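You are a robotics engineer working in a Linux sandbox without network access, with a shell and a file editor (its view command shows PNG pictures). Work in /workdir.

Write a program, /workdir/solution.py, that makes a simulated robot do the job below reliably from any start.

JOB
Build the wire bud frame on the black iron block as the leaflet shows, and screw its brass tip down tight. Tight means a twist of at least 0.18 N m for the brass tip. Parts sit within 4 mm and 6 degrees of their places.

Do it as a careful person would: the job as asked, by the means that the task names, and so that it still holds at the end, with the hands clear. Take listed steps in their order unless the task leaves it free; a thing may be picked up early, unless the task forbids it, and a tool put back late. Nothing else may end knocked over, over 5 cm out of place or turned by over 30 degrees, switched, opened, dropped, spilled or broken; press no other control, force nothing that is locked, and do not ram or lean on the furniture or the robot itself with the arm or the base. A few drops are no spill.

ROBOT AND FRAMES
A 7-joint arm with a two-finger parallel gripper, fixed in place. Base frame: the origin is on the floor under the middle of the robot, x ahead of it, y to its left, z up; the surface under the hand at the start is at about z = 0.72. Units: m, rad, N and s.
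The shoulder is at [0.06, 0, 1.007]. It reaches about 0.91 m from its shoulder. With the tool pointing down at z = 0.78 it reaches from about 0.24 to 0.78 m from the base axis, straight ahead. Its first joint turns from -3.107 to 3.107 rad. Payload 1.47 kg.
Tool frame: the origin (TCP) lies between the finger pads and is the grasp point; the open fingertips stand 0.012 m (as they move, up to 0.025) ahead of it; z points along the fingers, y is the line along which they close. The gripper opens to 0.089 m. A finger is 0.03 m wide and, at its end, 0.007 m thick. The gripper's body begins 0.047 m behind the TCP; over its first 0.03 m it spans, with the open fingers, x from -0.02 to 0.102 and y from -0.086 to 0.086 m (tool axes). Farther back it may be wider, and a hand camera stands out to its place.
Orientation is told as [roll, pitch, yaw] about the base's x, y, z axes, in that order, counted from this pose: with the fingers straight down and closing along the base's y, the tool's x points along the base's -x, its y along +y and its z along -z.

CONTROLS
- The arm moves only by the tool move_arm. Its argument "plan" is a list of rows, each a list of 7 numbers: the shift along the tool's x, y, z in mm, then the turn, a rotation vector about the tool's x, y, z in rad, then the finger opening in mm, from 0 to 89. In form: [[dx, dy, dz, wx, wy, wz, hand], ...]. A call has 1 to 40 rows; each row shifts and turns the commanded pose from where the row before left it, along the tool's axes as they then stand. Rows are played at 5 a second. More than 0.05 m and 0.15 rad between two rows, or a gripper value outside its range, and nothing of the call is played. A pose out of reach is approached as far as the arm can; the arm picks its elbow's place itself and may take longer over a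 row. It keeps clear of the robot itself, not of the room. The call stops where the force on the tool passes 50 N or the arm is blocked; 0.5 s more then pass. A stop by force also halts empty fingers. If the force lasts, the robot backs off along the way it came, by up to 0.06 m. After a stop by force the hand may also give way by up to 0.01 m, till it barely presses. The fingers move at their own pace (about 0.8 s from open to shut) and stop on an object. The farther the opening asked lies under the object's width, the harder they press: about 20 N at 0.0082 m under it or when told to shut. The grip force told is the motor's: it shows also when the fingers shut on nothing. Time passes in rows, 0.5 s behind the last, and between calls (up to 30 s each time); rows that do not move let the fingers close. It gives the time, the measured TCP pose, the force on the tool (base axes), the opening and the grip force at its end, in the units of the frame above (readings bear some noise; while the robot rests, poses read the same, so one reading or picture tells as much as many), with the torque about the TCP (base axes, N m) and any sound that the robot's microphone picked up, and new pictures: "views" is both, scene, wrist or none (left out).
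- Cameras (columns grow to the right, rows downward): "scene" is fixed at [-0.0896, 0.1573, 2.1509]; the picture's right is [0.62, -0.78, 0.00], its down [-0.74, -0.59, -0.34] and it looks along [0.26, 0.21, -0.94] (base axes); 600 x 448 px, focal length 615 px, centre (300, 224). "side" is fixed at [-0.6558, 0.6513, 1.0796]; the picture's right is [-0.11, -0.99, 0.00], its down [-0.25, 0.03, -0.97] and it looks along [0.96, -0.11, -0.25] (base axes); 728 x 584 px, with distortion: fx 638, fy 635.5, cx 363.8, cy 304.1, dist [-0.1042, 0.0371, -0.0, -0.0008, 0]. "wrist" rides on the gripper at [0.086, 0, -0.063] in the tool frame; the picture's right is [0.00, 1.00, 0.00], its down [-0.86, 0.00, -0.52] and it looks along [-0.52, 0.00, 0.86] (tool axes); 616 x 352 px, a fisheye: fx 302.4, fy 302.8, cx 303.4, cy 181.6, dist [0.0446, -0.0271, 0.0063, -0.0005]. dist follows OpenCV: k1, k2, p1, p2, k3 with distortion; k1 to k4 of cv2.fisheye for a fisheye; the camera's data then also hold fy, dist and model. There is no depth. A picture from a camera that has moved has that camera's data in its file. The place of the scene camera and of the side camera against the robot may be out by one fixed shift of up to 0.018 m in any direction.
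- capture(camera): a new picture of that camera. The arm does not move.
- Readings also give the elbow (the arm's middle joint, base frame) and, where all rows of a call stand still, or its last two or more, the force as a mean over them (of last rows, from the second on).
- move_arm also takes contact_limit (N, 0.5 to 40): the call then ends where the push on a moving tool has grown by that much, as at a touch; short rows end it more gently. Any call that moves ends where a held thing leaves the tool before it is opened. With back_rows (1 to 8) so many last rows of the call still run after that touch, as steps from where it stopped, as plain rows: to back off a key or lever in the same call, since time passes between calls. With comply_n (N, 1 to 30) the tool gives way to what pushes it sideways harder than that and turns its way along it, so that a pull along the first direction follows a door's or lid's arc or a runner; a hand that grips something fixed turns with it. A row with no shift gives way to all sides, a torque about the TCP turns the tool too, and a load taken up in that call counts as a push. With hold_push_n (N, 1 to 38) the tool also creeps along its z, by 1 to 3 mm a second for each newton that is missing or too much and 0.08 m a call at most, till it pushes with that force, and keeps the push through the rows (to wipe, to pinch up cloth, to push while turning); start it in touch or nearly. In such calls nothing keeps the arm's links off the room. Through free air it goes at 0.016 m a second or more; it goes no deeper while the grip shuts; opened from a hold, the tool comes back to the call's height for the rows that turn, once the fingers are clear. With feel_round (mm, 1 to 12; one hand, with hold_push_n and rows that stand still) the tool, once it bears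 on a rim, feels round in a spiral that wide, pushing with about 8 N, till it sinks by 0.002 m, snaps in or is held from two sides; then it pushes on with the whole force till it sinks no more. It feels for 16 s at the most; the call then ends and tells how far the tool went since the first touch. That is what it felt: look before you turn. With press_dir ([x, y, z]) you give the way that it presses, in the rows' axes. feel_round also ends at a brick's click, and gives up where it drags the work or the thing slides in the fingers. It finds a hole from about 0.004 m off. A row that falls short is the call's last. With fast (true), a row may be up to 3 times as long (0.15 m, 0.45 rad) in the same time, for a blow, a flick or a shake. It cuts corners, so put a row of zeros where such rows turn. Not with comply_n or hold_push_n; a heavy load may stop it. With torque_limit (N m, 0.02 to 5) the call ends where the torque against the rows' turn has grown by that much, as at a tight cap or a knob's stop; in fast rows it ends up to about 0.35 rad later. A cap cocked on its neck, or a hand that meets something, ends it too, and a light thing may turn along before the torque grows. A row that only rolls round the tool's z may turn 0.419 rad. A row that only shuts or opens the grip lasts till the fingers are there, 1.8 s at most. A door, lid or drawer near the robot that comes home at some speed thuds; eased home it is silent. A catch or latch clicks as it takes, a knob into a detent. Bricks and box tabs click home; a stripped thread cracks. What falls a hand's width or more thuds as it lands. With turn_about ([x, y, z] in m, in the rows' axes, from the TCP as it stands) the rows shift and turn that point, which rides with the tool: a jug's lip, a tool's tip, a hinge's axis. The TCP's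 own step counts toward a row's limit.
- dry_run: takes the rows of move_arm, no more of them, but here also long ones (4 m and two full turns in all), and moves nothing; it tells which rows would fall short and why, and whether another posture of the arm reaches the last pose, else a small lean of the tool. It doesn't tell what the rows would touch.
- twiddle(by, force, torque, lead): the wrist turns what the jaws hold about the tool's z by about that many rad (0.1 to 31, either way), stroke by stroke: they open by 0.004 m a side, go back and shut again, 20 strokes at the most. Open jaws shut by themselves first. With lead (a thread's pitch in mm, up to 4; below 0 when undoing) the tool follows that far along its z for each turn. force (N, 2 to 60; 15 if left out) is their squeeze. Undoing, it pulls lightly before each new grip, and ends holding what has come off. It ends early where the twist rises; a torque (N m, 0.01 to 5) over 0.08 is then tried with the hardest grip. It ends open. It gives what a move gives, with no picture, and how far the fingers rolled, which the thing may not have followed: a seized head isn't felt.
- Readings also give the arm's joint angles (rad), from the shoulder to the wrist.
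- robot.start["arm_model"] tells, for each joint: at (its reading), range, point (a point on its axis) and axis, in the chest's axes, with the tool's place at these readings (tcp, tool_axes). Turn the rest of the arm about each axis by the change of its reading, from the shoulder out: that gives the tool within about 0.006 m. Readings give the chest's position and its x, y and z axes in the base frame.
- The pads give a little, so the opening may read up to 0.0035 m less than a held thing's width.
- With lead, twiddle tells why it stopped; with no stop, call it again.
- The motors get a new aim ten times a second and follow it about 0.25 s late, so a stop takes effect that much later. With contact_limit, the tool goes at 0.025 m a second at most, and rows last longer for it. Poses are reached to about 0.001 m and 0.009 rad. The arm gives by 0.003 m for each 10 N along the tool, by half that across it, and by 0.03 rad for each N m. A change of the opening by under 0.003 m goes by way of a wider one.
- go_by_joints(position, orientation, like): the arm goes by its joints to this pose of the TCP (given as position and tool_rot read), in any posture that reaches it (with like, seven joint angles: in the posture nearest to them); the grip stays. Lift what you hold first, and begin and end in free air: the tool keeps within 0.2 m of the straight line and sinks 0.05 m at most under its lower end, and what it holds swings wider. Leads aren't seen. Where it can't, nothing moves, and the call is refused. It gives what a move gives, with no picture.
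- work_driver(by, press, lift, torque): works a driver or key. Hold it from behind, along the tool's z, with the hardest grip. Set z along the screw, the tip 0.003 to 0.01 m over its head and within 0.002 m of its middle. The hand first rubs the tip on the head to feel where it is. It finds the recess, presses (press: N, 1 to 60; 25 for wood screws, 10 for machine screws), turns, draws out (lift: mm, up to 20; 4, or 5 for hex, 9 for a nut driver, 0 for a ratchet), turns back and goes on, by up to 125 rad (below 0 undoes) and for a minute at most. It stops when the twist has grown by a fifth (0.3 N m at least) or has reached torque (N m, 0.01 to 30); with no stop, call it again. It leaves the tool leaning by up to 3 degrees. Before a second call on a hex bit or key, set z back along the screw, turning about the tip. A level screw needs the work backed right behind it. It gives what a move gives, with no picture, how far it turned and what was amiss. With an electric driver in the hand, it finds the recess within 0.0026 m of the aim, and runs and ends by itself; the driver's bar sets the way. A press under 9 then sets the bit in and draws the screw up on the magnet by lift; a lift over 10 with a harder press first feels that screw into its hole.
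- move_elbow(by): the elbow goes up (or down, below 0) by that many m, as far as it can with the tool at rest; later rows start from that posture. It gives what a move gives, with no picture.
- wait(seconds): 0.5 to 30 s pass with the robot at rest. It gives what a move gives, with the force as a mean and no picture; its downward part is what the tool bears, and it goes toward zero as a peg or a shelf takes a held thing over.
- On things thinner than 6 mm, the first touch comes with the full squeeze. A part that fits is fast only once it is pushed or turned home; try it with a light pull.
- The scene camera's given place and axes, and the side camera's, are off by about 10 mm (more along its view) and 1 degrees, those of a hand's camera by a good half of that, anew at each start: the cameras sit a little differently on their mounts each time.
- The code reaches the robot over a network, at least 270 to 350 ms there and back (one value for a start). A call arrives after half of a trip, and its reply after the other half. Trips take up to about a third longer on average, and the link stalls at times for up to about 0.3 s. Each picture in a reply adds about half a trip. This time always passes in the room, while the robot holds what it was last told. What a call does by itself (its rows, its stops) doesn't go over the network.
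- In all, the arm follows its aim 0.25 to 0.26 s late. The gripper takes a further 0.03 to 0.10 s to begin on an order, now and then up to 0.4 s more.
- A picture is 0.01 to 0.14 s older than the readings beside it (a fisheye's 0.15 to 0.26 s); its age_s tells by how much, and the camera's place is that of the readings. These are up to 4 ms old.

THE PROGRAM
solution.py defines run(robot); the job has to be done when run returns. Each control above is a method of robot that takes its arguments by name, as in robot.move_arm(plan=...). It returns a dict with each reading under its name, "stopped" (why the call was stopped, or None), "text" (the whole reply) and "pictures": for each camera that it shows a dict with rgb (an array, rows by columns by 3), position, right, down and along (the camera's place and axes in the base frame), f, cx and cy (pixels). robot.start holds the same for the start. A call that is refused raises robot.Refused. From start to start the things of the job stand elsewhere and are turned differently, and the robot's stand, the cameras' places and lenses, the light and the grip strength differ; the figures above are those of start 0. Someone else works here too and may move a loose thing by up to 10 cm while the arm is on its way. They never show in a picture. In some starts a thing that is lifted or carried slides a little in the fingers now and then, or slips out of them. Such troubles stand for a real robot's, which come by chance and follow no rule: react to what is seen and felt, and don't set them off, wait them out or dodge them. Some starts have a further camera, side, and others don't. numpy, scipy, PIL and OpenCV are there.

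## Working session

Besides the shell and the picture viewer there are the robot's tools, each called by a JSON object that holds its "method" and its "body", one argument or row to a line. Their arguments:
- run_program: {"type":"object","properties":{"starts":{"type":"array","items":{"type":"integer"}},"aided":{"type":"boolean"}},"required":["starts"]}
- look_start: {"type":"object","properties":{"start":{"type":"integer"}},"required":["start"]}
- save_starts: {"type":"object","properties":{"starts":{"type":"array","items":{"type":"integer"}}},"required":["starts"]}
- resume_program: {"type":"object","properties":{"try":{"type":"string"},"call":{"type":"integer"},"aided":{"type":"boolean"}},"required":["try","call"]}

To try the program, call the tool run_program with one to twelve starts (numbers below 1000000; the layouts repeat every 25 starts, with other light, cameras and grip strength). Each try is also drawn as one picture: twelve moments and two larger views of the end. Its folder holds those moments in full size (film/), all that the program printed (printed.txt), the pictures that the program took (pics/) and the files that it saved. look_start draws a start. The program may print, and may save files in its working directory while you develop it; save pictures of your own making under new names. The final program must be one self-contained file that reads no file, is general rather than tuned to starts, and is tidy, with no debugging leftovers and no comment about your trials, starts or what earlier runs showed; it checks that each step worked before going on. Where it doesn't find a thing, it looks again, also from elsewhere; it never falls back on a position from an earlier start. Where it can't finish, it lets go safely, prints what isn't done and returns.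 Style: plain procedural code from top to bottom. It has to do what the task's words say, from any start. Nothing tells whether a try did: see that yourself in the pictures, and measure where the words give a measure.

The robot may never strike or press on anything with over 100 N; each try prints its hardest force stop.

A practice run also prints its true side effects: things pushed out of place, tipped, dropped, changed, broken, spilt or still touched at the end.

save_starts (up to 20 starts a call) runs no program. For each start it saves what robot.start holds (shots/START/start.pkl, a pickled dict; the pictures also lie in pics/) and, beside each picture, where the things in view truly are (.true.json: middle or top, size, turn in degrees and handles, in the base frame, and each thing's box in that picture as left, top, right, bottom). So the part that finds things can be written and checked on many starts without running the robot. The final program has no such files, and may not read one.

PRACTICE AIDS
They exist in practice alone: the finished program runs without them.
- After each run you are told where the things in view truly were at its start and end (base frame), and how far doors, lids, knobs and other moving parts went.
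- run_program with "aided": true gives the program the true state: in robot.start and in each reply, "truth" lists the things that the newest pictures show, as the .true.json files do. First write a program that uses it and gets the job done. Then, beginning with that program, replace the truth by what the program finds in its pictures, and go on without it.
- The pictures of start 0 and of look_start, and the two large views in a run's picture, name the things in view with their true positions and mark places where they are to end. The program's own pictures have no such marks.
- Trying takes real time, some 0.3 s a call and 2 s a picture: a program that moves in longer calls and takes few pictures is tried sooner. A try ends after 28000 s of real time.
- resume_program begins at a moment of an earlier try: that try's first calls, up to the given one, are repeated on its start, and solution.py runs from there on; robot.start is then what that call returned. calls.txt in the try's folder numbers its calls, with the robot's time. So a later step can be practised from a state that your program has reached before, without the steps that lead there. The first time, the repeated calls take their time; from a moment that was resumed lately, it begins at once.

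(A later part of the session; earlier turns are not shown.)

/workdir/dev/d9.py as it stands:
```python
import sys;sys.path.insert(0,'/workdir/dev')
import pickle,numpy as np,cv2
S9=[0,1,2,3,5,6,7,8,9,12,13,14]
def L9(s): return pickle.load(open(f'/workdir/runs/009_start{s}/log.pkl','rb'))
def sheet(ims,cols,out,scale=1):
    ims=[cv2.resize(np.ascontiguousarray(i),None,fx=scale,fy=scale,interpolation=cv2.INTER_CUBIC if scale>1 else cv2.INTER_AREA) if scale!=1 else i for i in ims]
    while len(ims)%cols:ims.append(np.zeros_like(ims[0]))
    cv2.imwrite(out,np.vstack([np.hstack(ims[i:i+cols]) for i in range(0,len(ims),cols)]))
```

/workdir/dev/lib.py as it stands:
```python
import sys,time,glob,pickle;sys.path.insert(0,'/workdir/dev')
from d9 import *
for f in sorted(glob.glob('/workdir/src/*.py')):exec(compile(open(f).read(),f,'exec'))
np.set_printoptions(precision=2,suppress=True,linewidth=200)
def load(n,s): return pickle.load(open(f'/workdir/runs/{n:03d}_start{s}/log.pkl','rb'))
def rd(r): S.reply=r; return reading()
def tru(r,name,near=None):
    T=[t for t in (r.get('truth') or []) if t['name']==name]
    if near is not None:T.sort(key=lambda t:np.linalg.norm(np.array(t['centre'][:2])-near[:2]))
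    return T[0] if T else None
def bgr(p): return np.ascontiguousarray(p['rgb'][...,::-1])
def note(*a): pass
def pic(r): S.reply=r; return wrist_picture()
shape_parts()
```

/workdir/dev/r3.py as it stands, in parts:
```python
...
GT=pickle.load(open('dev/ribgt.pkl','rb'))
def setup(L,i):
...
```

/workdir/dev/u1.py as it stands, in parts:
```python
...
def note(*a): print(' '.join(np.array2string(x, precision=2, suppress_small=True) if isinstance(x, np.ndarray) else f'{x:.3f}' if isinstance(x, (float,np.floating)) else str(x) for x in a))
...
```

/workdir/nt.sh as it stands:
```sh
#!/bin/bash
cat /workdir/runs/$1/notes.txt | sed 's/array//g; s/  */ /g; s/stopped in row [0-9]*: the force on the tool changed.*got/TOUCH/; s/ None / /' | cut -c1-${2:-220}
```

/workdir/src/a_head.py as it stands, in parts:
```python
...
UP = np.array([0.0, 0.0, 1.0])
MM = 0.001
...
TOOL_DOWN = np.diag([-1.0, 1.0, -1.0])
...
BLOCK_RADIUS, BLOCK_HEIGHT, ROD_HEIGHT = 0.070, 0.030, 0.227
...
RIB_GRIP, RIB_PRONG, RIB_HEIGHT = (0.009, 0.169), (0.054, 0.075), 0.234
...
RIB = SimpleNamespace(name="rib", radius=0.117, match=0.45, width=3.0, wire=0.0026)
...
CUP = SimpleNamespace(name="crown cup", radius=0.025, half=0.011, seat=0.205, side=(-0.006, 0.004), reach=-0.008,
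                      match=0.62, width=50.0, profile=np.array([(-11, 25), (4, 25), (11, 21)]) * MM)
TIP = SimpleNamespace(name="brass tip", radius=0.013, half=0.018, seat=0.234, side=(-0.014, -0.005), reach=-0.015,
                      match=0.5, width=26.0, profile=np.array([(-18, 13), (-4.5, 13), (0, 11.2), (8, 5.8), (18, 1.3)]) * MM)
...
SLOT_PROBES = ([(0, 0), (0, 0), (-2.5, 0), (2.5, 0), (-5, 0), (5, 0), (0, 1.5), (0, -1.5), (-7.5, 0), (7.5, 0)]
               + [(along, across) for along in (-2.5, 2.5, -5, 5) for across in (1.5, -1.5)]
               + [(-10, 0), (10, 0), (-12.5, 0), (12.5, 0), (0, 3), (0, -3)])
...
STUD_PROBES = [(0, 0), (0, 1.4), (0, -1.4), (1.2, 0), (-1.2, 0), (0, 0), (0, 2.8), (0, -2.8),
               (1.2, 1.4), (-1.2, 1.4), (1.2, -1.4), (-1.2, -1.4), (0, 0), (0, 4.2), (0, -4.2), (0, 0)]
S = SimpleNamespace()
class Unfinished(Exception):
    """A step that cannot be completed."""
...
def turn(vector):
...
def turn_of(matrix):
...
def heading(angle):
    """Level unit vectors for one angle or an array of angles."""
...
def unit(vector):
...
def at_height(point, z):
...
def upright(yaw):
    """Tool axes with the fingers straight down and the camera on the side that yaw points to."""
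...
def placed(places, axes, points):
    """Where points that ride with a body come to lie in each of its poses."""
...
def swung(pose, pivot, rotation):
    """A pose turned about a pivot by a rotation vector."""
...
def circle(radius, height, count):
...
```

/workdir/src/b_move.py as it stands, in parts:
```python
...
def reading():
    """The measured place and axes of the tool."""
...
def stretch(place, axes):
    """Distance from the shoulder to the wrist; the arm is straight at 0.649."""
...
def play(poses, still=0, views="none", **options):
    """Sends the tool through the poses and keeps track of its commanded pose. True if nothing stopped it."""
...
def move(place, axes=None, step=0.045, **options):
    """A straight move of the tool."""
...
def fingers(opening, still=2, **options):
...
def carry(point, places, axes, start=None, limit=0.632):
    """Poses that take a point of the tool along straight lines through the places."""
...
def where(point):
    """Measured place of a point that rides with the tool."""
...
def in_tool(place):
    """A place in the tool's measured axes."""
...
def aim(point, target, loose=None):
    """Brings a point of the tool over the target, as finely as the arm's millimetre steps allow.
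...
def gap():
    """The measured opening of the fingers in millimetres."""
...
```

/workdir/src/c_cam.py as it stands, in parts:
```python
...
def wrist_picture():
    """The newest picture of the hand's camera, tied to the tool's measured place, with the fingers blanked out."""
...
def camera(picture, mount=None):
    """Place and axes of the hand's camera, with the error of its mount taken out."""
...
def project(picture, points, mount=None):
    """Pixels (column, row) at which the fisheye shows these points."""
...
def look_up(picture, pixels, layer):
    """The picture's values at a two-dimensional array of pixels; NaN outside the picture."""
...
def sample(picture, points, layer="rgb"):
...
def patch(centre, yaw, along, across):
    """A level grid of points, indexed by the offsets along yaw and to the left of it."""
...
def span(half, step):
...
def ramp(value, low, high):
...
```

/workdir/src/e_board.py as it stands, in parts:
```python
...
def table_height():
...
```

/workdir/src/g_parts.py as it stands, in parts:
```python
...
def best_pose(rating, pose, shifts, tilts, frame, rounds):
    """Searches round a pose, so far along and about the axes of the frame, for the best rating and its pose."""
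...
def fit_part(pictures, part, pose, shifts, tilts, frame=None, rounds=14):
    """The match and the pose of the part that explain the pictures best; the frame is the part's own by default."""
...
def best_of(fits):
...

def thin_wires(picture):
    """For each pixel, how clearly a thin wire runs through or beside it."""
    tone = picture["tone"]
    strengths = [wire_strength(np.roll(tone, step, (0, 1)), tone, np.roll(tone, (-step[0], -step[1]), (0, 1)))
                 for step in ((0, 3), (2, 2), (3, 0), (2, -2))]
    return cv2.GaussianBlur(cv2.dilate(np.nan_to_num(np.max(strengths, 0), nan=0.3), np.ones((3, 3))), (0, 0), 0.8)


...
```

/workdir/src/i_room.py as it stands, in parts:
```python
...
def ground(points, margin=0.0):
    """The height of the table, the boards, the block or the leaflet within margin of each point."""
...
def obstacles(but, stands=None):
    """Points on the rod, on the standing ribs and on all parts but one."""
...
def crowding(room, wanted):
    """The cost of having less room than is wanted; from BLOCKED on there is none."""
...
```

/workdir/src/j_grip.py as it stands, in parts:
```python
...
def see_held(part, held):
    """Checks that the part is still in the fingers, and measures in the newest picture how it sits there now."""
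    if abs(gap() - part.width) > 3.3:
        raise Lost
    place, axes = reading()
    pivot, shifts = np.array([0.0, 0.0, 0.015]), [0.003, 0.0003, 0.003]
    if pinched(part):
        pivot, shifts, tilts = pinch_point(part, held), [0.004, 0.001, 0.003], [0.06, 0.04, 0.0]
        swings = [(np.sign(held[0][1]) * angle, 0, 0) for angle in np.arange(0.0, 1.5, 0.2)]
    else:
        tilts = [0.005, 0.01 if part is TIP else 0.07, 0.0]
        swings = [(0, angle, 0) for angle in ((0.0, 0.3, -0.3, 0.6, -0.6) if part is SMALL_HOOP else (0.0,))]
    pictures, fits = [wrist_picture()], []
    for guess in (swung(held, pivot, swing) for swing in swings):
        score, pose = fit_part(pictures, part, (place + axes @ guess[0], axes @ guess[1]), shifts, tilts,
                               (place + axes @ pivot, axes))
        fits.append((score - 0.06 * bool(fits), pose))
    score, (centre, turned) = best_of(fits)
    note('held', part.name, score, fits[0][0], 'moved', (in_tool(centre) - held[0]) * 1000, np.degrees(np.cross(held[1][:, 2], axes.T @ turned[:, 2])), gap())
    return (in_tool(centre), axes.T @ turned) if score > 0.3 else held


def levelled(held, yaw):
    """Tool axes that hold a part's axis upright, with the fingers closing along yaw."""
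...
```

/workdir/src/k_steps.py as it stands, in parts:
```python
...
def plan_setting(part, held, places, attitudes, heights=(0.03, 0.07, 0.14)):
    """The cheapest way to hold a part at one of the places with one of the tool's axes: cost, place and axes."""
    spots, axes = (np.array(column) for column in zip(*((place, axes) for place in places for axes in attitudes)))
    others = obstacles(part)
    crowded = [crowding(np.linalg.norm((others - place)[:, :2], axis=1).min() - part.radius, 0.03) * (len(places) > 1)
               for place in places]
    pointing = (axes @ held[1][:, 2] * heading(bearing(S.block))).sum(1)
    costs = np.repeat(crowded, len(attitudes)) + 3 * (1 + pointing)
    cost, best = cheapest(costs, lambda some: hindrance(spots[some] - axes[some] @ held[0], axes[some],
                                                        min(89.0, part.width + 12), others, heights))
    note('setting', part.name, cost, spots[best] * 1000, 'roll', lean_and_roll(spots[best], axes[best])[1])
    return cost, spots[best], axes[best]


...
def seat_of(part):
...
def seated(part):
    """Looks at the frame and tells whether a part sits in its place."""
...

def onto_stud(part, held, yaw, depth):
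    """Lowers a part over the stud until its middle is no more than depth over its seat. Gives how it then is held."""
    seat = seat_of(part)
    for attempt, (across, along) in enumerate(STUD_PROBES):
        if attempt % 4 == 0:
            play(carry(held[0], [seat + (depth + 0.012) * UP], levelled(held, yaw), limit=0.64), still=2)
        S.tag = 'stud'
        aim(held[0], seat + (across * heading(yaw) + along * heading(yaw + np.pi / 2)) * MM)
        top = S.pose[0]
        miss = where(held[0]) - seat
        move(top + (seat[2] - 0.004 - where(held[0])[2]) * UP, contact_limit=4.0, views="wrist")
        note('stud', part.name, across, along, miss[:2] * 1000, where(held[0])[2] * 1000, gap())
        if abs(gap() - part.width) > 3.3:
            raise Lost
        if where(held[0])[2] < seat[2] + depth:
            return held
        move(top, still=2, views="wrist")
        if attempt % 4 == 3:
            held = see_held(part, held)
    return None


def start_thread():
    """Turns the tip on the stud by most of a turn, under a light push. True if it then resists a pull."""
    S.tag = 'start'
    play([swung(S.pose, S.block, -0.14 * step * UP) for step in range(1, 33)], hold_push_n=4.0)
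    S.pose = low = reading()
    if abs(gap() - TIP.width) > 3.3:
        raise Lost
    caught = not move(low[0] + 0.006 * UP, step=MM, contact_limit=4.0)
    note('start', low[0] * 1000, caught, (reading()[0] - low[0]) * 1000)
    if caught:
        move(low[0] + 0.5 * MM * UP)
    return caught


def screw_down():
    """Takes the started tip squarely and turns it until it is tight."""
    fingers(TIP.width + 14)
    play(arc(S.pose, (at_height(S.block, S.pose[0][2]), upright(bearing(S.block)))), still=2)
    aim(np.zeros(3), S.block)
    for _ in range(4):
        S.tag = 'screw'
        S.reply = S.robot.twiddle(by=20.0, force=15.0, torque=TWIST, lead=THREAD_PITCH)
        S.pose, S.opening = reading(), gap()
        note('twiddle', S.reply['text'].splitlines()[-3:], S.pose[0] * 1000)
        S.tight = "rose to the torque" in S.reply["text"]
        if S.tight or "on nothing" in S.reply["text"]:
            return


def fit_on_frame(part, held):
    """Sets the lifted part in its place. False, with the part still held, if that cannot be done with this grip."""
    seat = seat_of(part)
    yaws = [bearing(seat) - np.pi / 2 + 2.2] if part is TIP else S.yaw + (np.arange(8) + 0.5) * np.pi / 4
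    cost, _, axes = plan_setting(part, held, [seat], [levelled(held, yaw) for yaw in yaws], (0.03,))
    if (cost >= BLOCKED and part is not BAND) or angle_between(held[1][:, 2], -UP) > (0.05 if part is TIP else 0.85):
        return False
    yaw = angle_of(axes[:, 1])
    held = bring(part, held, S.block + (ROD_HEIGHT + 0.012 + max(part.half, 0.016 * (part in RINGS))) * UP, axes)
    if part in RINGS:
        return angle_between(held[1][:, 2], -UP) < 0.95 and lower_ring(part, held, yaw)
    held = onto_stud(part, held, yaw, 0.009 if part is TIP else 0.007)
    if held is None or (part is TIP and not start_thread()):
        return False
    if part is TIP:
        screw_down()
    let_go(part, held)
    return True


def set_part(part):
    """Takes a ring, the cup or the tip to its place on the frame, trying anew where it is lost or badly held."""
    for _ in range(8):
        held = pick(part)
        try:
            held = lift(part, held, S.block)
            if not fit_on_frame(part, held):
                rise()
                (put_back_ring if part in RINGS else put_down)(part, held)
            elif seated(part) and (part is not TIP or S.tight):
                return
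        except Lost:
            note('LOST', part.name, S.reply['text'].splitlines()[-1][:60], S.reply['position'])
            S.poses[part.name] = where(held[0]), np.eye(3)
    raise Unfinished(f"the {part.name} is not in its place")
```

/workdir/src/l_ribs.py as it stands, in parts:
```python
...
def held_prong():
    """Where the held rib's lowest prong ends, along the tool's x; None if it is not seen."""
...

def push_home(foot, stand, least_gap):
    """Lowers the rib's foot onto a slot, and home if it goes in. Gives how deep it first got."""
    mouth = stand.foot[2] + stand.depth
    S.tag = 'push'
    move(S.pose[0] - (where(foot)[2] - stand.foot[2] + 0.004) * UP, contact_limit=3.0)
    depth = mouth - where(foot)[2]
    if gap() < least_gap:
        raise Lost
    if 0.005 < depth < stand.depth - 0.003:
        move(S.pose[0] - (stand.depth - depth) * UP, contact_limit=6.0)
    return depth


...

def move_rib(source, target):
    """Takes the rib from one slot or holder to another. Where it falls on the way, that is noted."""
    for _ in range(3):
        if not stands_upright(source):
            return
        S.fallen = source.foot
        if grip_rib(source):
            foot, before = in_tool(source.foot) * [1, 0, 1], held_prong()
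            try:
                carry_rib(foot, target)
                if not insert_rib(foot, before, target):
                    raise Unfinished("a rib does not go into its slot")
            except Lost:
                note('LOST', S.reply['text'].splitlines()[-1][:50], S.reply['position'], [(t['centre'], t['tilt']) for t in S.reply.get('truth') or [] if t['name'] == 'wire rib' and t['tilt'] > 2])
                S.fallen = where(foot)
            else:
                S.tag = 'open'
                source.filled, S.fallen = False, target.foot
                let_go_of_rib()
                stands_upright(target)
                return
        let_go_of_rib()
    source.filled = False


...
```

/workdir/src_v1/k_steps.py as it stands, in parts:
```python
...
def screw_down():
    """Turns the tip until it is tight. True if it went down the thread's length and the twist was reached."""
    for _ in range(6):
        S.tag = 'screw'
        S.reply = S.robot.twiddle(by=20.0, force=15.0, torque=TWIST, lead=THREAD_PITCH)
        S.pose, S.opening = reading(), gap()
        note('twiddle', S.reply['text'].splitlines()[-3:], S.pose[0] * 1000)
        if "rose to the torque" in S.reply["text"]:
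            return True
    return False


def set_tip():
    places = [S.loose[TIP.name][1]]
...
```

```bash
cd /workdir && python3 - <<'E'
s=open('src/l_ribs.py').read()
a=s.index('def push_home');b=s.index('def move_rib')
s=s[:a]+'''def lower_foot(foot, stand, depth, force=3.0):
    """Lowers the rib's foot to a depth under the mouth of a slot, or until it meets something. Gives its depth."""
    mouth = stand.foot[2] + stand.depth
    S.tag = 'push'
    move(S.pose[0] - (where(foot)[2] - mouth + depth) * UP, contact_limit=force)
    if gap() < 1.0:
        raise Lost
    return mouth - where(foot)[2]


def goes_home(foot, stand):
    """Tries the rib's foot on the slot below it and pushes it home; if it does not go in, lifts it again."""
    depth = lower_foot(foot, stand, stand.depth + 0.004)
    note('depth', depth * 1000, gap())
    if depth < 0.005:
        move(S.pose[0] + (depth + 0.005) * UP, still=2, views="wrist")
    elif depth < stand.depth - 0.003:
        lower_foot(foot, stand, stand.depth + 0.002, 6.0)
    return depth >= 0.005


def insert_rib(foot, before, stand):
    """Feels how far the rib has sagged in the fingers, then feels for the slot. True if the rib went in.

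    before is where the prong was seen when the rib was gripped.
    """
    outward, aside = heading(stand.yaw), heading(stand.yaw + np.pi / 2)
    mouth, slid = stand.foot + stand.depth * UP, 0.0
    play(carry(foot, [mouth + 0.007 * aside + 0.040 * UP], upright(stand.yaw), limit=0.643))
    sag = max(0.0, 0.5 * MM - lower_foot(foot, stand, 0.004, 2.0))
    move(S.pose[0] + 0.005 * UP, still=2, views="wrist")
    for along, across in SLOT_PROBES:
        now = held_prong()
        slid = slid if before is None or now is None else now - before
        shift = 1.6 * (slid - 0.26 * sag) * (max(abs(slid), sag / 3) > 0.7 * MM) + along * MM
        point = foot + [shift, 0.0, sag]
        axes = turn(aside * max(0.0, shift - 0.002) / RIB_GRIP[1]) @ upright(stand.yaw)
        target = mouth + across * MM * aside
        S.tag = 'aim'
        play(carry(point, [target + 0.005 * UP], axes, limit=0.643), still=2)
        aim(point, target, outward)
        miss = target - where(point)
        note('probe', along, across, 'slid', slid * 1000, 'sag', sag * 1000, 'shift', shift * 1000, 'miss', np.array([miss @ outward, miss @ aside]) * 1000)
        if goes_home(point, stand):
            return True
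    return False


'''+s[b:]
open('src/l_ribs.py','w').write(s)

s=open('src/j_grip.py').read()
s=s.replace('''        raise Lost
    place, axes = reading()
    pivot, shifts = np.array([0.0, 0.0, 0.015]), [0.003, 0.0003, 0.003]''','''        raise Lost
    if part is TIP:
        return held
    place, axes = reading()
    pivot, shifts = np.array([0.0, 0.0, 0.015]), [0.003, 0.0003, 0.003]''')
s=s.replace("[0.005, 0.01 if part is TIP else 0.07, 0.0]","[0.005, 0.07, 0.0]")
open('src/j_grip.py','w').write(s)

s=open('src/k_steps.py').read()
a=s.index('def onto_stud');b=s.index('def start_thread')
s=s[:a]+'''def touch_stud(part, held, offset):
    """Lowers a part onto the stud, aiming so far off its axis. Gives how high over its seat the part stops."""
    seat = seat_of(part)
    S.tag = 'stud'
    aim(held[0], seat + offset)
    miss = where(held[0]) - seat
    move(S.pose[0] + (seat[2] - 0.004 - where(held[0])[2]) * UP, step=0.002, contact_limit=3.0)
    note('stud', part.name, offset[:2] * 1000, miss[:2] * 1000, where(held[0])[2] * 1000, gap())
    if abs(gap() - part.width) > 3.3:
        raise Lost
    return where(held[0])[2] - seat[2]


def feel_tip(held, yaw):
    """Sets the tip's rim on the stud's end, to learn whether it has slid in the fingers. Gives how it is held."""
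    sag = touch_stud(TIP, held, 0.005 * heading(yaw)) - (ROD_HEIGHT + TIP.half - TIP.seat)
    move(S.pose[0] + 0.003 * UP, still=2, views="wrist")
    place, axes = reading()
    middle = held[0] + [0.0, 0.0, sag]
    if sag > 1.5 * MM:
        score, pose = fit_part([wrist_picture()], TIP, (where(middle), np.eye(3)), [0.002, 0.0, 0.0], [0.0] * 3,
                               (place, axes), rounds=4)
        middle = in_tool(pose[0]) if score > 0.4 else middle
    note('feel', sag * 1000, (middle - held[0]) * 1000)
    return middle, held[1]


def onto_stud(part, held, yaw):
    """Feels for the stud with the cup or the tip; the tip's thread is started. Gives how it then is held, or None."""
    rim = S.block + (ROD_HEIGHT + part.half) * UP
    play(carry(held[0], [rim + 0.012 * UP], levelled(held, yaw), limit=0.64), still=2)
    if part is TIP:
        held = feel_tip(held, yaw)
    for attempt, (across, along) in enumerate(STUD_PROBES):
        height = touch_stud(part, held, (across * heading(yaw) + along * heading(yaw + np.pi / 2)) * MM)
        if height < (0.007 if part is CUP else 0.009) and (part is CUP or start_thread()):
            return held
        move(S.pose[0] + (max(rim[2], seat_of(part)[2] + height) + 0.003 - where(held[0])[2]) * UP, still=2, views="wrist")
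        if attempt % 4 == 3:
            held = see_held(part, held)
            play(carry(held[0], [rim + 0.008 * UP], levelled(held, yaw), limit=0.64), still=2)
    return None


'''+s[b:]
s=s.replace('''    play([swung(S.pose, S.block, -0.14 * step * UP) for step in range(1, 33)], hold_push_n=4.0)
''','''    stroke = 0.14 * np.arange(1, 33)[:, None] * UP
    play([swung(S.pose, S.block, -step) for step in stroke], hold_push_n=4.0)
''').replace("low[0] + 0.006 * UP, step=MM","low[0] + 0.009 * UP, step=MM").replace('''        move(low[0] + 0.5 * MM * UP)
''','''        move(low[0] + 0.5 * MM * UP)
    else:
        play([swung(S.pose, S.block, step) for step in stroke], still=2)
''')
s=s.replace('''        S.tight = "rose to the torque" in S.reply["text"]
        if S.tight or "on nothing" in S.reply["text"]:
            return
''','''        if "rose to the torque" in S.reply["text"]:
            return
        if "on nothing" in S.reply["text"]:
            break
    raise Unfinished("the brass tip does not tighten")
''')
s=s.replace('''    held = onto_stud(part, held, yaw, 0.009 if part is TIP else 0.007)
    if held is None or (part is TIP and not start_thread()):
''','''    held = onto_stud(part, held, yaw)
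    if held is None:
''')
s=s.replace('''            elif seated(part) and (part is not TIP or S.tight):
                return
''','''            elif part is CUP or seated(part):
                return
            elif part is TIP:
                break
''')
s=s.replace('''    crowded = [crowding(np.linalg.norm((others - place)[:, :2], axis=1).min() - part.radius, 0.03) * (len(places) > 1)
               for place in places]
''','''    crowded = [crowding(np.linalg.norm((others - place)[:, :2], axis=1).min() - part.radius, 0.03)
               + 20 * ramp(stretch(place + 0.01 * UP, TOOL_DOWN), 0.62, 0.66) if len(places) > 1 else 0.0
               for place in places]
''')
open('src/k_steps.py','w').write(s)
E
./nt.sh 023_start8 130 | grep -E 'plan brass|setting brass' | sed -n '4,22p'
```

```text
[205|629] setting brass tip 177.039 [560.77 387.67 983.77] roll 2.200
[205|629] setting brass tip 3.948 [797.95 91.73 746.77] roll -0.124
[212|651] plan brass tip cost 9.569 8.909 gap [3.] lean 0.200 0.200 roll -0.756
[214|661] plan brass tip cost 9.135 8.909 gap [2.94] lean 0.200 0.200 roll -0.756
[218|676] plan brass tip cost 12.634 11.762 gap [3.27] lean 0.500 0.500 roll -0.620
[222|691] plan brass tip cost 11.948 11.762 gap [3.22] lean 0.500 0.500 roll -0.621
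[223|694] plan brass tip cost 11.948 11.762 gap [3.21] lean 0.500 0.500 roll -0.621
[227|706] setting brass tip 177.970 [560.77 387.67 983.77] roll 2.200
[227|706] setting brass tip 3.215 [797.95 91.73 746.77] roll -0.386
[234|728] plan brass tip cost 9.845 9.158 gap [2.73] lean 0.200 0.200 roll -0.761
[237|739] plan brass tip cost 9.421 9.158 gap [2.76] lean 0.200 0.200 roll -0.587
[238|742] plan brass tip cost 9.334 9.158 gap [2.83] lean 0.200 0.200 roll -0.587
[242|754] setting brass tip 5.560 [560.77 387.67 983.77] roll 2.200
[242|754] setting brass tip 3.215 [797.95 91.73 746.77] roll -0.386
[249|774] plan brass tip cost 9.585 8.909 gap [2.94] lean 0.200 0.200 roll -0.754
[252|786] plan brass tip cost 9.160 8.909 gap [2.95] lean 0.200 0.200 roll -0.754
[253|790] plan brass tip cost 9.162 8.909 gap [2.98] lean 0.200 0.200 roll -0.754
[257|802] setting brass tip 6.053 [560.77 387.67 983.77] roll 2.200
[257|802] setting brass tip 3.815 [797.95 91.73 746.77] roll -0.648
```

```bash
cd /workdir && python3 - <<'E'
s=open('src/k_steps.py').read()
s=s.replace("move(S.pose[0] + (max(rim[2], seat_of(part)[2] + height) + 0.003 - where(held[0])[2]) * UP, still=2, views=\"wrist\")","move(S.pose[0] + 0.004 * UP, still=2, views=\"wrist\")")
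open('src/k_steps.py','w').write(s)
E
cat dev/x8.py 2>/dev/null | head -40; (python3 dev/r3.py 0 2>&1 | sed 's/ribfits.*->/->/' & python3 dev/r3.py 1 2>&1 | sed 's/ribfits.*->/->/'; wait)
```

```text
def run(robot):
    restore(robot); shape_parts()
    tn('start','brass tip')
    top=S.pose
    for k in range(4):
        poses=[swung(S.pose,S.block,-UP*0.14*j) for j in range(1,5)]
        play(poses,hold_push_n=4.0,views='wrist');S.pose=reading()
        tn('turned','brass tip');note(S.reply['ft_torque'],S.reply['text'].splitlines()[-1][:100])
        p=S.pose[0]
        move(p+0.004*UP,step=MM,contact_limit=4.0,views='wrist')
        tn('pulled','brass tip')
        touch_down(0.008,3.0)
    S.reply = S.robot.twiddle(by=5.0, force=15.0, torque=TWIST, lead=THREAD_PITCH);S.pose, S.opening = reading(), gap()
    play([],2,views='wrist')
    tn('tw','brass tip')
1 31 leaf 0.85 [-0.74  1.38] 1 -> 0.68 true 0.42 [90.4  49.16 20.78] 153.4 17s
4 46 leaf 0.83 [-1.28 -2.02] 0 -> 0.69 true 0.57 [  65.53 -110.3    18.61] 144.2 16s
5 19 leaf 0.84 [0.66 3.19] 0 -> 0.69 true 0.50 [ 91.39 -34.23   8.52] 163.0 16s
9 49 leaf 0.90 [1.31 3.41] 0 -> 0.69 true 0.56 [38.52 68.7  13.84] 67.0 17s
11 70 leaf 0.91 [-0.27  1.97] 0 -> 0.46 true 0.53 [ 66.81 -31.15  48.87] 169.0 17s
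7 55 leaf 0.77 [ 0.64 -0.81] 0 -> 0.70 true 0.44 [ 147.86 -113.83 -102.07] 115.8 16s
1 20 leaf 0.85 [-0.74  1.38] 1 -> 0.51 true 0.51 [-0.22  0.02  0.56] 0.7 17s
3 38 leaf 0.82 [2.57 0.82] 1 -> 0.48 true 0.41 [-242.57  164.79   79.56] 85.6 17s
4 77 leaf 0.83 [-1.28 -2.02] 0 -> 0.59 true 0.59 [-0.4  -0.55  0.46] 1.4 16s
5 40 leaf 0.84 [0.66 3.19] 0 -> 0.53 true 0.43 [ 55.21  13.04 111.15] 145.7 16s
9 82 leaf 0.90 [1.31 3.41] 0 -> 0.58 true 0.53 [-82.9  144.32  73.15] 103.5 17s
10 45 leaf 0.86 [0.77 2.21] 0 -> 0.67 true 0.56 [ 37.78 -20.95 -31.74] 99.8 16s
7 66 leaf 0.77 [ 0.64 -0.81] 0 -> 0.61 true 0.44 [128.42  81.   -42.1 ] 89.8 16s
```

```bash
cd /workdir && cat > dev/s6.py <<'E'
exec(open('dev/r3.py').read().split("if __name__")[0])
ims=[]
for (s,i),(c,R) in list(GT.items()):
    L=load(18,s);vars(S).update(L[i-1]['state']);c=c+R@np.array([-.00095,0,-.007])
    p=pic(L[i-3]);im=bgr(p).copy();px=project(p,placed(c,R,RIB.points))
    m=px.mean(0).astype(int);m=np.clip(m,[130,110],[486,242])
    for q in px[[0,31]]:cv2.circle(im,tuple(q.round().astype(int)),5,(0,0,255),1)
    ims.append(im[m[1]-110:m[1]+110,m[0]-130:m[0]+130]);print(s,i,'tilt %.0f'%np.degrees(np.arccos(R[2,2])),'normal z %.2f'%R[2,1],'z %.0f'%(c[2]*1000),'from drop',(c-S.drop)[:2]*1000)
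sheet(ims+[ims[0]*0]*2,5,'v/a.png')
E
python3 dev/s6.py
```

```text
1 20 tilt 99 normal z -0.98 z 735 from drop [45.35 96.44]
1 31 tilt 89 normal z -1.00 z 724 from drop [-35.51 106.46]
3 38 tilt 88 normal z 1.00 z 726 from drop [133.88 -36.17]
4 46 tilt 91 normal z -1.00 z 730 from drop [134.48  59.33]
4 77 tilt 96 normal z -0.98 z 732 from drop [98.64 94.8 ]
5 19 tilt 98 normal z -0.98 z 736 from drop [100.58  46.61]
5 40 tilt 96 normal z -0.96 z 747 from drop [101.32  75.26]
9 49 tilt 97 normal z 0.98 z 735 from drop [123.2   41.93]
9 82 tilt 92 normal z 1.00 z 730 from drop [115.05  59.12]
11 70 tilt 90 normal z -1.00 z 753 from drop [-86.19  79.31]
10 45 tilt 68 normal z -0.01 z 774 from drop [120.72  19.16]
7 55 tilt 18 normal z -0.29 z 851 from drop [13.96 36.99]
7 66 tilt 7 normal z -0.00 z 843 from drop [24.76  2.22]
```

View /workdir/v/a.png

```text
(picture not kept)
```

```bash
cd /workdir && python3 - <<'E'
s=open('src/g_parts.py').read()
a=s.index('def thin_wires')
open('src/g_parts.py','w').write(s[:a].rstrip()+'\n')
E
cat > src/g_ribspot.py <<'E'


# ---------------------------------------------------------------- seeing a fallen rib

def wire_maps(picture, known):
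    """For eight directions, how much more than its surroundings each pixel looks like a wire that is not known."""
    tone = picture["tone"]
    pixels = np.stack(np.meshgrid(np.arange(tone.shape[1]), np.arange(tone.shape[0])), -1)
    unknown = np.ones(tone.shape[:2], np.uint8)
    for pixel in project(picture, known).round().astype(int):
        cv2.circle(unknown, tuple(pixel.tolist()), 3, 0, -1)
    maps = []
    for along in heading(np.arange(8) * np.pi / 8)[:, :2]:
        left, right = (look_up(picture, pixels + way * along[::-1] * [-1, 1], "tone") for way in (-2.5, 2.5))
        contrast = np.minimum(np.linalg.norm(tone - left, axis=-1), np.linalg.norm(tone - right, axis=-1))
        layer = {"wire": np.nan_to_num(np.tanh(contrast / 1.5))}
        wire = np.nan_to_num(np.mean([look_up(layer, pixels + step * along, "wire") for step in range(-3, 4)], 0))
        maps.append((wire - cv2.GaussianBlur(wire, (0, 0), 4.0)) * unknown)
    return np.array(maps, np.float32)


def rib_evidence(pictures, layer, centres, axes, every=1):
    """How well a rib in each of these poses follows the wires in one layer of the pictures."""
    points = placed(centres, axes, RIB.points[::every])
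    ahead = points + MM * placed(0 * centres, axes, RIB.directions[::every])
    total = 0.0
    for picture in pictures:
        pixels = project(picture, points)
        steps = project(picture, ahead) - pixels
        sector = np.round(np.arctan2(steps[..., 1], steps[..., 0]) * 8 / np.pi).astype(int) % 8
        count, rows, columns = picture[layer].shape
        inside = ((pixels > 0) & (pixels < [columns - 1, rows - 1])).all(-1)
        pixels[..., 1] += rows * sector
        values = np.nan_to_num(look_up({layer: picture[layer].reshape(-1, columns)}, pixels, layer))
        length = np.linalg.norm(steps, axis=-1) * np.linalg.norm(points - camera(picture)[0], axis=-1) / (MM * picture["f"])
        total += (values * inside * np.minimum(length, 1.0)).mean(1)
    return total / len(pictures)


def with_wires(picture, known):
    sharp = wire_maps(picture, known)
    wide = np.array([cv2.GaussianBlur(cv2.dilate(layer, np.ones((3, 3))), (0, 0), 1.5) for layer in sharp])
    return dict(picture, sharp=sharp, wide=wide - np.array([cv2.GaussianBlur(layer, (0, 0), 7.0) for layer in wide]))
E
cat > dev/r4.py <<'E'
exec(open('dev/r3.py').read().split("if __name__")[0])
D=[]
for (s,i),(c,R) in GT.items():
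    L=load(18,s);setup(L,i-1);c=c+R@np.array([-.00095,0,-.007])
    D.append((s,i,c,R,dict(vars(S),reply=None),[pic(L[j]) for j in range(i-3,i+3)]))
L=load(23,5);print([ (i,r['tag']) for i,r in enumerate(L) if r.get('pictures')][-5:])
pickle.dump(D,open('dev/ribset.pkl','wb'))
E
python3 dev/r4.py; cat > dev/r5.py <<'E'
exec(open('dev/lib.py').read())
import warnings;warnings.simplefilter('ignore')
D=pickle.load(open('dev/ribset.pkl','rb'));rnd=np.random.default_rng(0);ims=[]
for s,i,c,R,st,ps in D:
    vars(S).update(st);t0=time.time();known=obstacles(RIB);ps=[with_wires(p,known) for p in ps[:3]];t1=time.time()
    o=[]
    for layer in('sharp','wide'):
        sc,pose=best_pose(lambda *q:rib_evidence(ps,layer,*q),(c,R),[.001]*3,[.01]*3,(c,R),4)
        cs=at_height(S.drop,0.76)+rnd.uniform(-1,1,(20000,3))*[.25,.25,.04];Rs=Rotation.random(20000,random_state=1).as_matrix()
        e=rib_evidence(ps,layer,cs,Rs)
        o.append('%s true %.3f rnd sd %.3f max %.3f'%(layer,sc,e.std(),e.max()))
    print(s,i,*o,'%.1f %.1f'%(t1-t0,time.time()-t1))
    if (s,i) in((5,40),(10,45),(7,55)):ims.append(cv2.cvtColor(np.clip(ps[0]['sharp'].max(0)*400,0,255).astype(np.uint8),8))
sheet(ims,3,'v/a.png',0.8)
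E
python3 dev/r5.py
```

```text
[(89, 'over'), (92, 'closed'), (93, 'lift'), (95, 'over'), (98, 'closed')]
1 20 sharp true 0.178 rnd sd 0.007 max 0.091 wide true 0.123 rnd sd 0.007 max 0.078 1.4 5.2
1 31 sharp true 0.178 rnd sd 0.008 max 0.189 wide true 0.127 rnd sd 0.007 max 0.102 1.4 5.1
3 38 sharp true 0.221 rnd sd 0.008 max 0.110 wide true 0.145 rnd sd 0.007 max 0.073 1.5 5.0
4 46 sharp true 0.237 rnd sd 0.008 max 0.143 wide true 0.154 rnd sd 0.007 max 0.093 1.5 5.3
4 77 sharp true 0.229 rnd sd 0.007 max 0.090 wide true 0.146 rnd sd 0.007 max 0.140 1.5 5.2
5 19 sharp true 0.185 rnd sd 0.007 max 0.081 wide true 0.125 rnd sd 0.007 max 0.087 1.5 5.1
5 40 sharp true 0.159 rnd sd 0.007 max 0.123 wide true 0.098 rnd sd 0.007 max 0.088 1.4 4.9
9 49 sharp true 0.228 rnd sd 0.008 max 0.095 wide true 0.148 rnd sd 0.007 max 0.099 1.4 5.0
9 82 sharp true 0.235 rnd sd 0.008 max 0.147 wide true 0.151 rnd sd 0.007 max 0.078 1.4 5.0
11 70 sharp true 0.192 rnd sd 0.007 max 0.139 wide true 0.121 rnd sd 0.007 max 0.124 1.4 5.0
10 45 sharp true 0.163 rnd sd 0.008 max 0.123 wide true 0.109 rnd sd 0.007 max 0.088 1.4 5.2
7 55 sharp true 0.035 rnd sd 0.008 max 0.104 wide true 0.029 rnd sd 0.006 max 0.082 1.4 5.0
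7 66 sharp true 0.075 rnd sd 0.007 max 0.113 wide true 0.050 rnd sd 0.007 max 0.091 1.4 5.1
```

View /workdir/v/a.png

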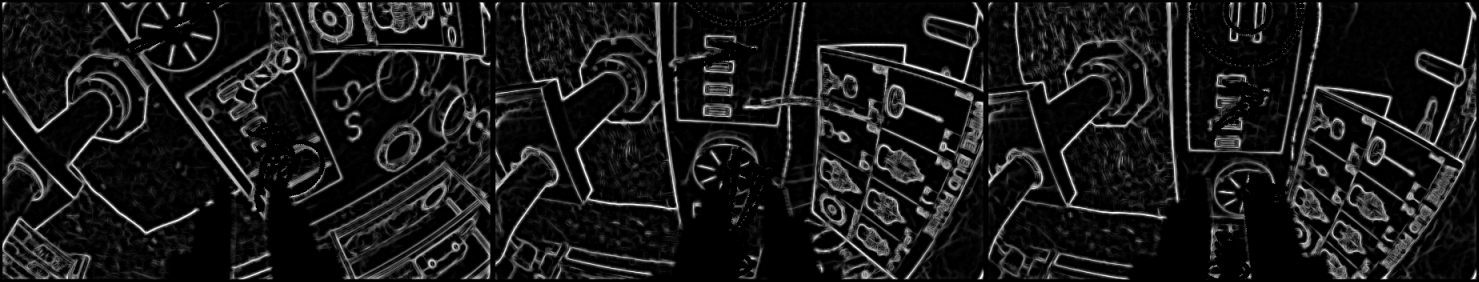

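```bash
cd /workdir && python3 - <<'E'
s=open('src/g_ribspot.py').read()
s=s.replace("contrast = np.minimum(np.linalg.norm(tone - left, axis=-1), np.linalg.norm(tone - right, axis=-1))","contrast = np.sqrt(((tone - left) * (tone - right)).sum(-1).clip(0))")
open('src/g_ribspot.py','w').write(s)
E
python3 dev/r5.py
```

```text
1 20 sharp true 0.305 rnd sd 0.005 max 0.062 wide true 0.187 rnd sd 0.006 max 0.078 1.3 5.2
1 31 sharp true 0.327 rnd sd 0.005 max 0.076 wide true 0.210 rnd sd 0.006 max 0.084 1.3 5.0
3 38 sharp true 0.302 rnd sd 0.006 max 0.059 wide true 0.198 rnd sd 0.006 max 0.077 1.2 5.1
4 46 sharp true 0.297 rnd sd 0.007 max 0.150 wide true 0.184 rnd sd 0.007 max 0.086 1.2 4.9
4 77 sharp true 0.299 rnd sd 0.006 max 0.066 wide true 0.184 rnd sd 0.007 max 0.073 1.3 5.1
5 19 sharp true 0.253 rnd sd 0.005 max 0.069 wide true 0.166 rnd sd 0.006 max 0.069 1.2 5.1
5 40 sharp true 0.263 rnd sd 0.005 max 0.047 wide true 0.152 rnd sd 0.006 max 0.081 1.2 5.2
9 49 sharp true 0.279 rnd sd 0.007 max 0.055 wide true 0.176 rnd sd 0.006 max 0.082 1.3 5.2
9 82 sharp true 0.292 rnd sd 0.006 max 0.159 wide true 0.185 rnd sd 0.007 max 0.079 1.3 5.0
11 70 sharp true 0.255 rnd sd 0.006 max 0.075 wide true 0.163 rnd sd 0.006 max 0.068 1.3 5.1
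10 45 sharp true 0.227 rnd sd 0.006 max 0.152 wide true 0.141 rnd sd 0.006 max 0.105 1.3 5.8
7 55 sharp true 0.048 rnd sd 0.006 max 0.075 wide true 0.038 rnd sd 0.006 max 0.098 1.4 5.5
7 66 sharp true 0.097 rnd sd 0.006 max 0.063 wide true 0.073 rnd sd 0.006 max 0.073 1.6 5.6
```

View /workdir/v/a.png

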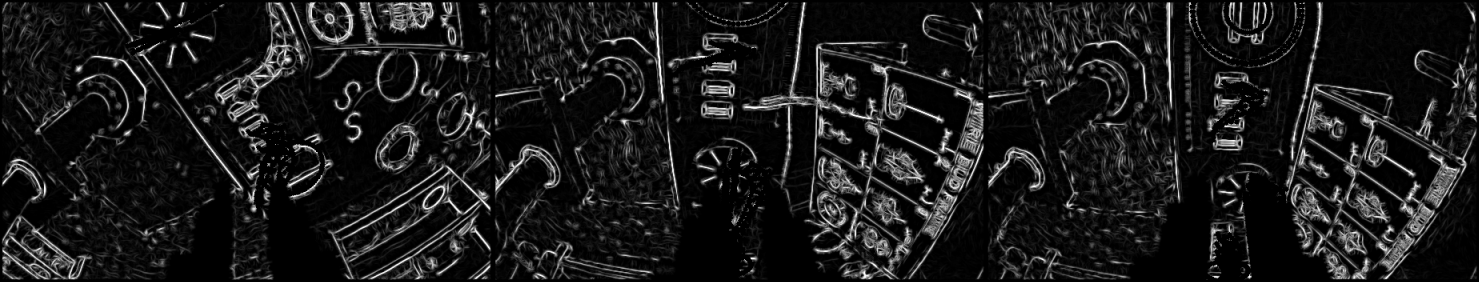

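```bash
cd /workdir && cat >> src/g_ribspot.py <<'E'


def wire_points(pictures, centre, half):
    """The points over the table near centre at which all pictures agree best on a wire."""
    step = 2.5 * MM
    floor = patch(at_height(centre, table_height()), 0.0, span(half, step), span(half, step))
    cells = floor[:, :, None] + np.arange(0.0, 0.26, step)[:, None] * UP
    views = [np.nan_to_num(sample(dict(picture, any=cv2.dilate(picture["sharp"].max(0), np.ones((2, 2)))),
                                  cells.reshape(len(cells), -1, 3), "any")) for picture in pictures]
    wires = np.sqrt(np.clip(views, 0, None)).mean(0).reshape(cells.shape[:3]) ** 2
    wires *= cells[..., 2] > ground(floor, -step)[..., None] - step
    wires *= (ground(floor) < table_height() + 0.04)[..., None] | (cells[..., 2] > ground(floor, step)[..., None] + step)
    peaks = np.argwhere(wires == ndimage.maximum_filter(wires, 3))
    return cells[tuple(peaks[np.argsort(-wires[tuple(peaks.T)])[:1500]].T)]


def frames_along(lines, asides):
    across = unit(np.cross(lines, asides))
    return np.stack([unit(lines), across, np.cross(unit(lines), across)], -1)


def rib_guesses(points, count=300000):
    """Many poses of a rib that pass through two of the points, those that pass near the most others first."""
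    random = np.random.default_rng(0)
    pairs = cKDTree(points).query_pairs(0.17, output_type="ndarray")
    pairs = pairs[np.linalg.norm(points[pairs[:, 0]] - points[pairs[:, 1]], axis=1) > 0.08]
    first, second = points[random.permuted(pairs[random.integers(len(pairs), size=count)], axis=1).T]
    own = RIB.points[np.argwhere(RIB.points[:, None, 2] < RIB.points[:, 2])]
    own = own[np.argsort(np.linalg.norm(own[:, 1] - own[:, 0], axis=1))]
    lengths = np.linalg.norm(second - first, axis=1) + random.normal(0, MM, count)
    low, high = own[np.searchsorted(np.linalg.norm(own[:, 1] - own[:, 0], axis=1), lengths)].swapaxes(0, 1)
    asides = np.where(random.random((count, 1)) < 0.5, UP, 0.0) * random.choice([-6, 6], (count, 1))
    axes = (frames_along(second - first, asides + random.normal(size=(count, 3)))
            @ frames_along(high - low, np.eye(3)[1]).swapaxes(1, 2))
    centres = first - (axes @ low[..., None])[..., 0]
    step, corner = 2.5 * MM, points.min(0) - 0.02
    empty = np.ones(((points.max(0) + 0.02 - corner) / step).astype(int), bool)
    empty[tuple(((points - corner) / step).round().astype(int).T)] = False
    nearness = np.exp(-(ndimage.distance_transform_edt(empty) / 2.2) ** 2)
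    index = ((placed(centres, axes, RIB.points[::4]) - corner) / step + 0.5).astype(int).clip(0, np.array(empty.shape) - 1)
    order = np.argsort(-nearness[index[..., 0], index[..., 1], index[..., 2]].mean(1))
    return centres[order], axes[order]


def fit_rib(pictures, pose, layer="sharp", scale=1.0, rounds=14):
    return best_pose(lambda *poses: rib_evidence(pictures, layer, *poses, 1 if layer == "sharp" else 2), pose,
                     scale * np.array([0.002] * 3), scale * np.array([0.02, 0.02, 0.08]), pose, rounds)


def spot_rib(pictures, centre, half):
    """The evidence for a rib that lies or leans near centre, other than the standing ones, and its pose."""
    centres, axes = (column[:15000] for column in rib_guesses(wire_points(pictures, centre, half)))
    guesses = []
    for index in np.argsort(-rib_evidence(pictures, "wide", centres, axes, 2))[:1000]:
        if len(guesses) < 16 and all(np.linalg.norm(centres[index] - other[0])
                                     + 0.02 * np.linalg.norm(axes[index] - other[1]) > 0.02 for other in guesses):
            guesses.append((centres[index], axes[index]))
    rough = sorted((fit_rib(pictures, pose, "wide", 2.5, 6) for pose in guesses), key=lambda fit: -fit[0])
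    note('rough', np.array([fit[0] for fit in rough[:8]]) * 100)
    return best_of(fit_rib(pictures, pose) for _, pose in rough[:3])
E
cat > dev/r6.py <<'E'
exec(open('dev/lib.py').read())
import warnings;warnings.simplefilter('ignore')
D=pickle.load(open('dev/ribset.pkl','rb'))
def note(*a):global nn;nn=a[1]
for s,i,c,R,st,ps in D[int(sys.argv[1])::2]:
    vars(S).update(st);t0=time.time();known=obstacles(RIB);ps=[with_wires(p,known) for p in ps[:3]]
    sc,pose=spot_rib(ps,S.drop,0.28)
    print(s,i,'%.3f true %.3f'%(sc,fit_rib(ps,(c,R),rounds=4,scale=.5)[0]),(pose[0]-c)*1000,round(np.degrees(np.linalg.norm(turn_of(R.T@pose[1]))),1),nn.round(),'%.0fs'%(time.time()-t0))
E
(python3 dev/r6.py 0 & python3 dev/r6.py 1; wait)
```

```text
1 31 0.329 true 0.327 [ 0.3  -0.08  1.13] 0.5 [21. 21. 21. 15. 12. 10. 10. 10.] 15s
4 46 0.244 true 0.297 [-239.5 -255.6    0.6] 129.3 [20. 20. 19. 19. 19. 18. 18. 18.] 15s
5 19 0.253 true 0.253 [-0.2   0.32 -0.37] 0.2 [17. 16. 16. 15. 15. 15. 15. 15.] 12s
9 49 0.282 true 0.280 [-0.59 -0.07 -0.82] 1.5 [18. 15. 13. 13. 13. 12. 12. 12.] 12s
11 70 0.260 true 0.255 [-0.57  0.03 -2.04] 1.7 [16. 16. 15. 14. 13. 13. 12. 11.] 11s
7 55 0.256 true 0.051 [ 134.64    5.42 -124.82] 148.9 [20. 20. 19. 18. 18. 17. 17. 16.] 12s
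1 20 0.306 true 0.306 [-0.04  0.18  1.  ] 2.4 [19. 17. 17. 17. 17. 16. 15. 15.] 13s
3 38 0.305 true 0.302 [ 0.23 -0.05 -1.34] 1.3 [20. 16. 15. 15. 12. 12. 12. 12.] 15s
4 77 0.302 true 0.301 [-0.5  -0.58  0.63] 1.5 [19. 12. 12. 11. 11. 11. 11. 11.] 12s
5 40 0.265 true 0.264 [0.15 0.33 0.07] 2.2 [15. 15.  9.  9.  8.  8.  8.  8.] 12s
9 82 0.295 true 0.291 [-0.02  0.11  2.09] 0.4 [19. 18. 17. 17. 17. 17. 16. 15.] 12s
10 45 0.244 true 0.226 [-16.41  66.22 -29.84] 95.9 [20. 19. 18. 18. 17. 17. 17. 17.] 12s
7 66 0.206 true 0.097 [-137.96 -122.33 -112.8 ] 143.0 [16. 15. 15. 15. 15. 15. 15. 15.] 11s
```

```bash
cd /workdir && cat > dev/r7.py <<'E'
exec(open('dev/lib.py').read())
import warnings;warnings.simplefilter('ignore')
D=pickle.load(open('dev/ribset.pkl','rb'));ims=[]
for s,i,c,R,st,ps in D:
    if (s,i) not in((4,46),(10,45),(7,66)):continue
    vars(S).update(st);known=obstacles(RIB);ps=[with_wires(p,known) for p in ps[:3]]
    sc,pose=spot_rib(ps,S.drop,0.28)
    for p in ps:
        im=bgr(p).copy()
        for q in project(p,placed(*pose,RIB.points)):cv2.circle(im,tuple(q.round().astype(int)),1,(0,0,255),-1)
        for q in project(p,placed(c,R,RIB.points[:32:3])):cv2.circle(im,tuple(q.round().astype(int)),1,(255,255,0),-1)
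        ims.append(im[:300,60:560])
sheet(ims,3,'v/a.png')
E
python3 dev/r7.py
```

```text
(no output)
```

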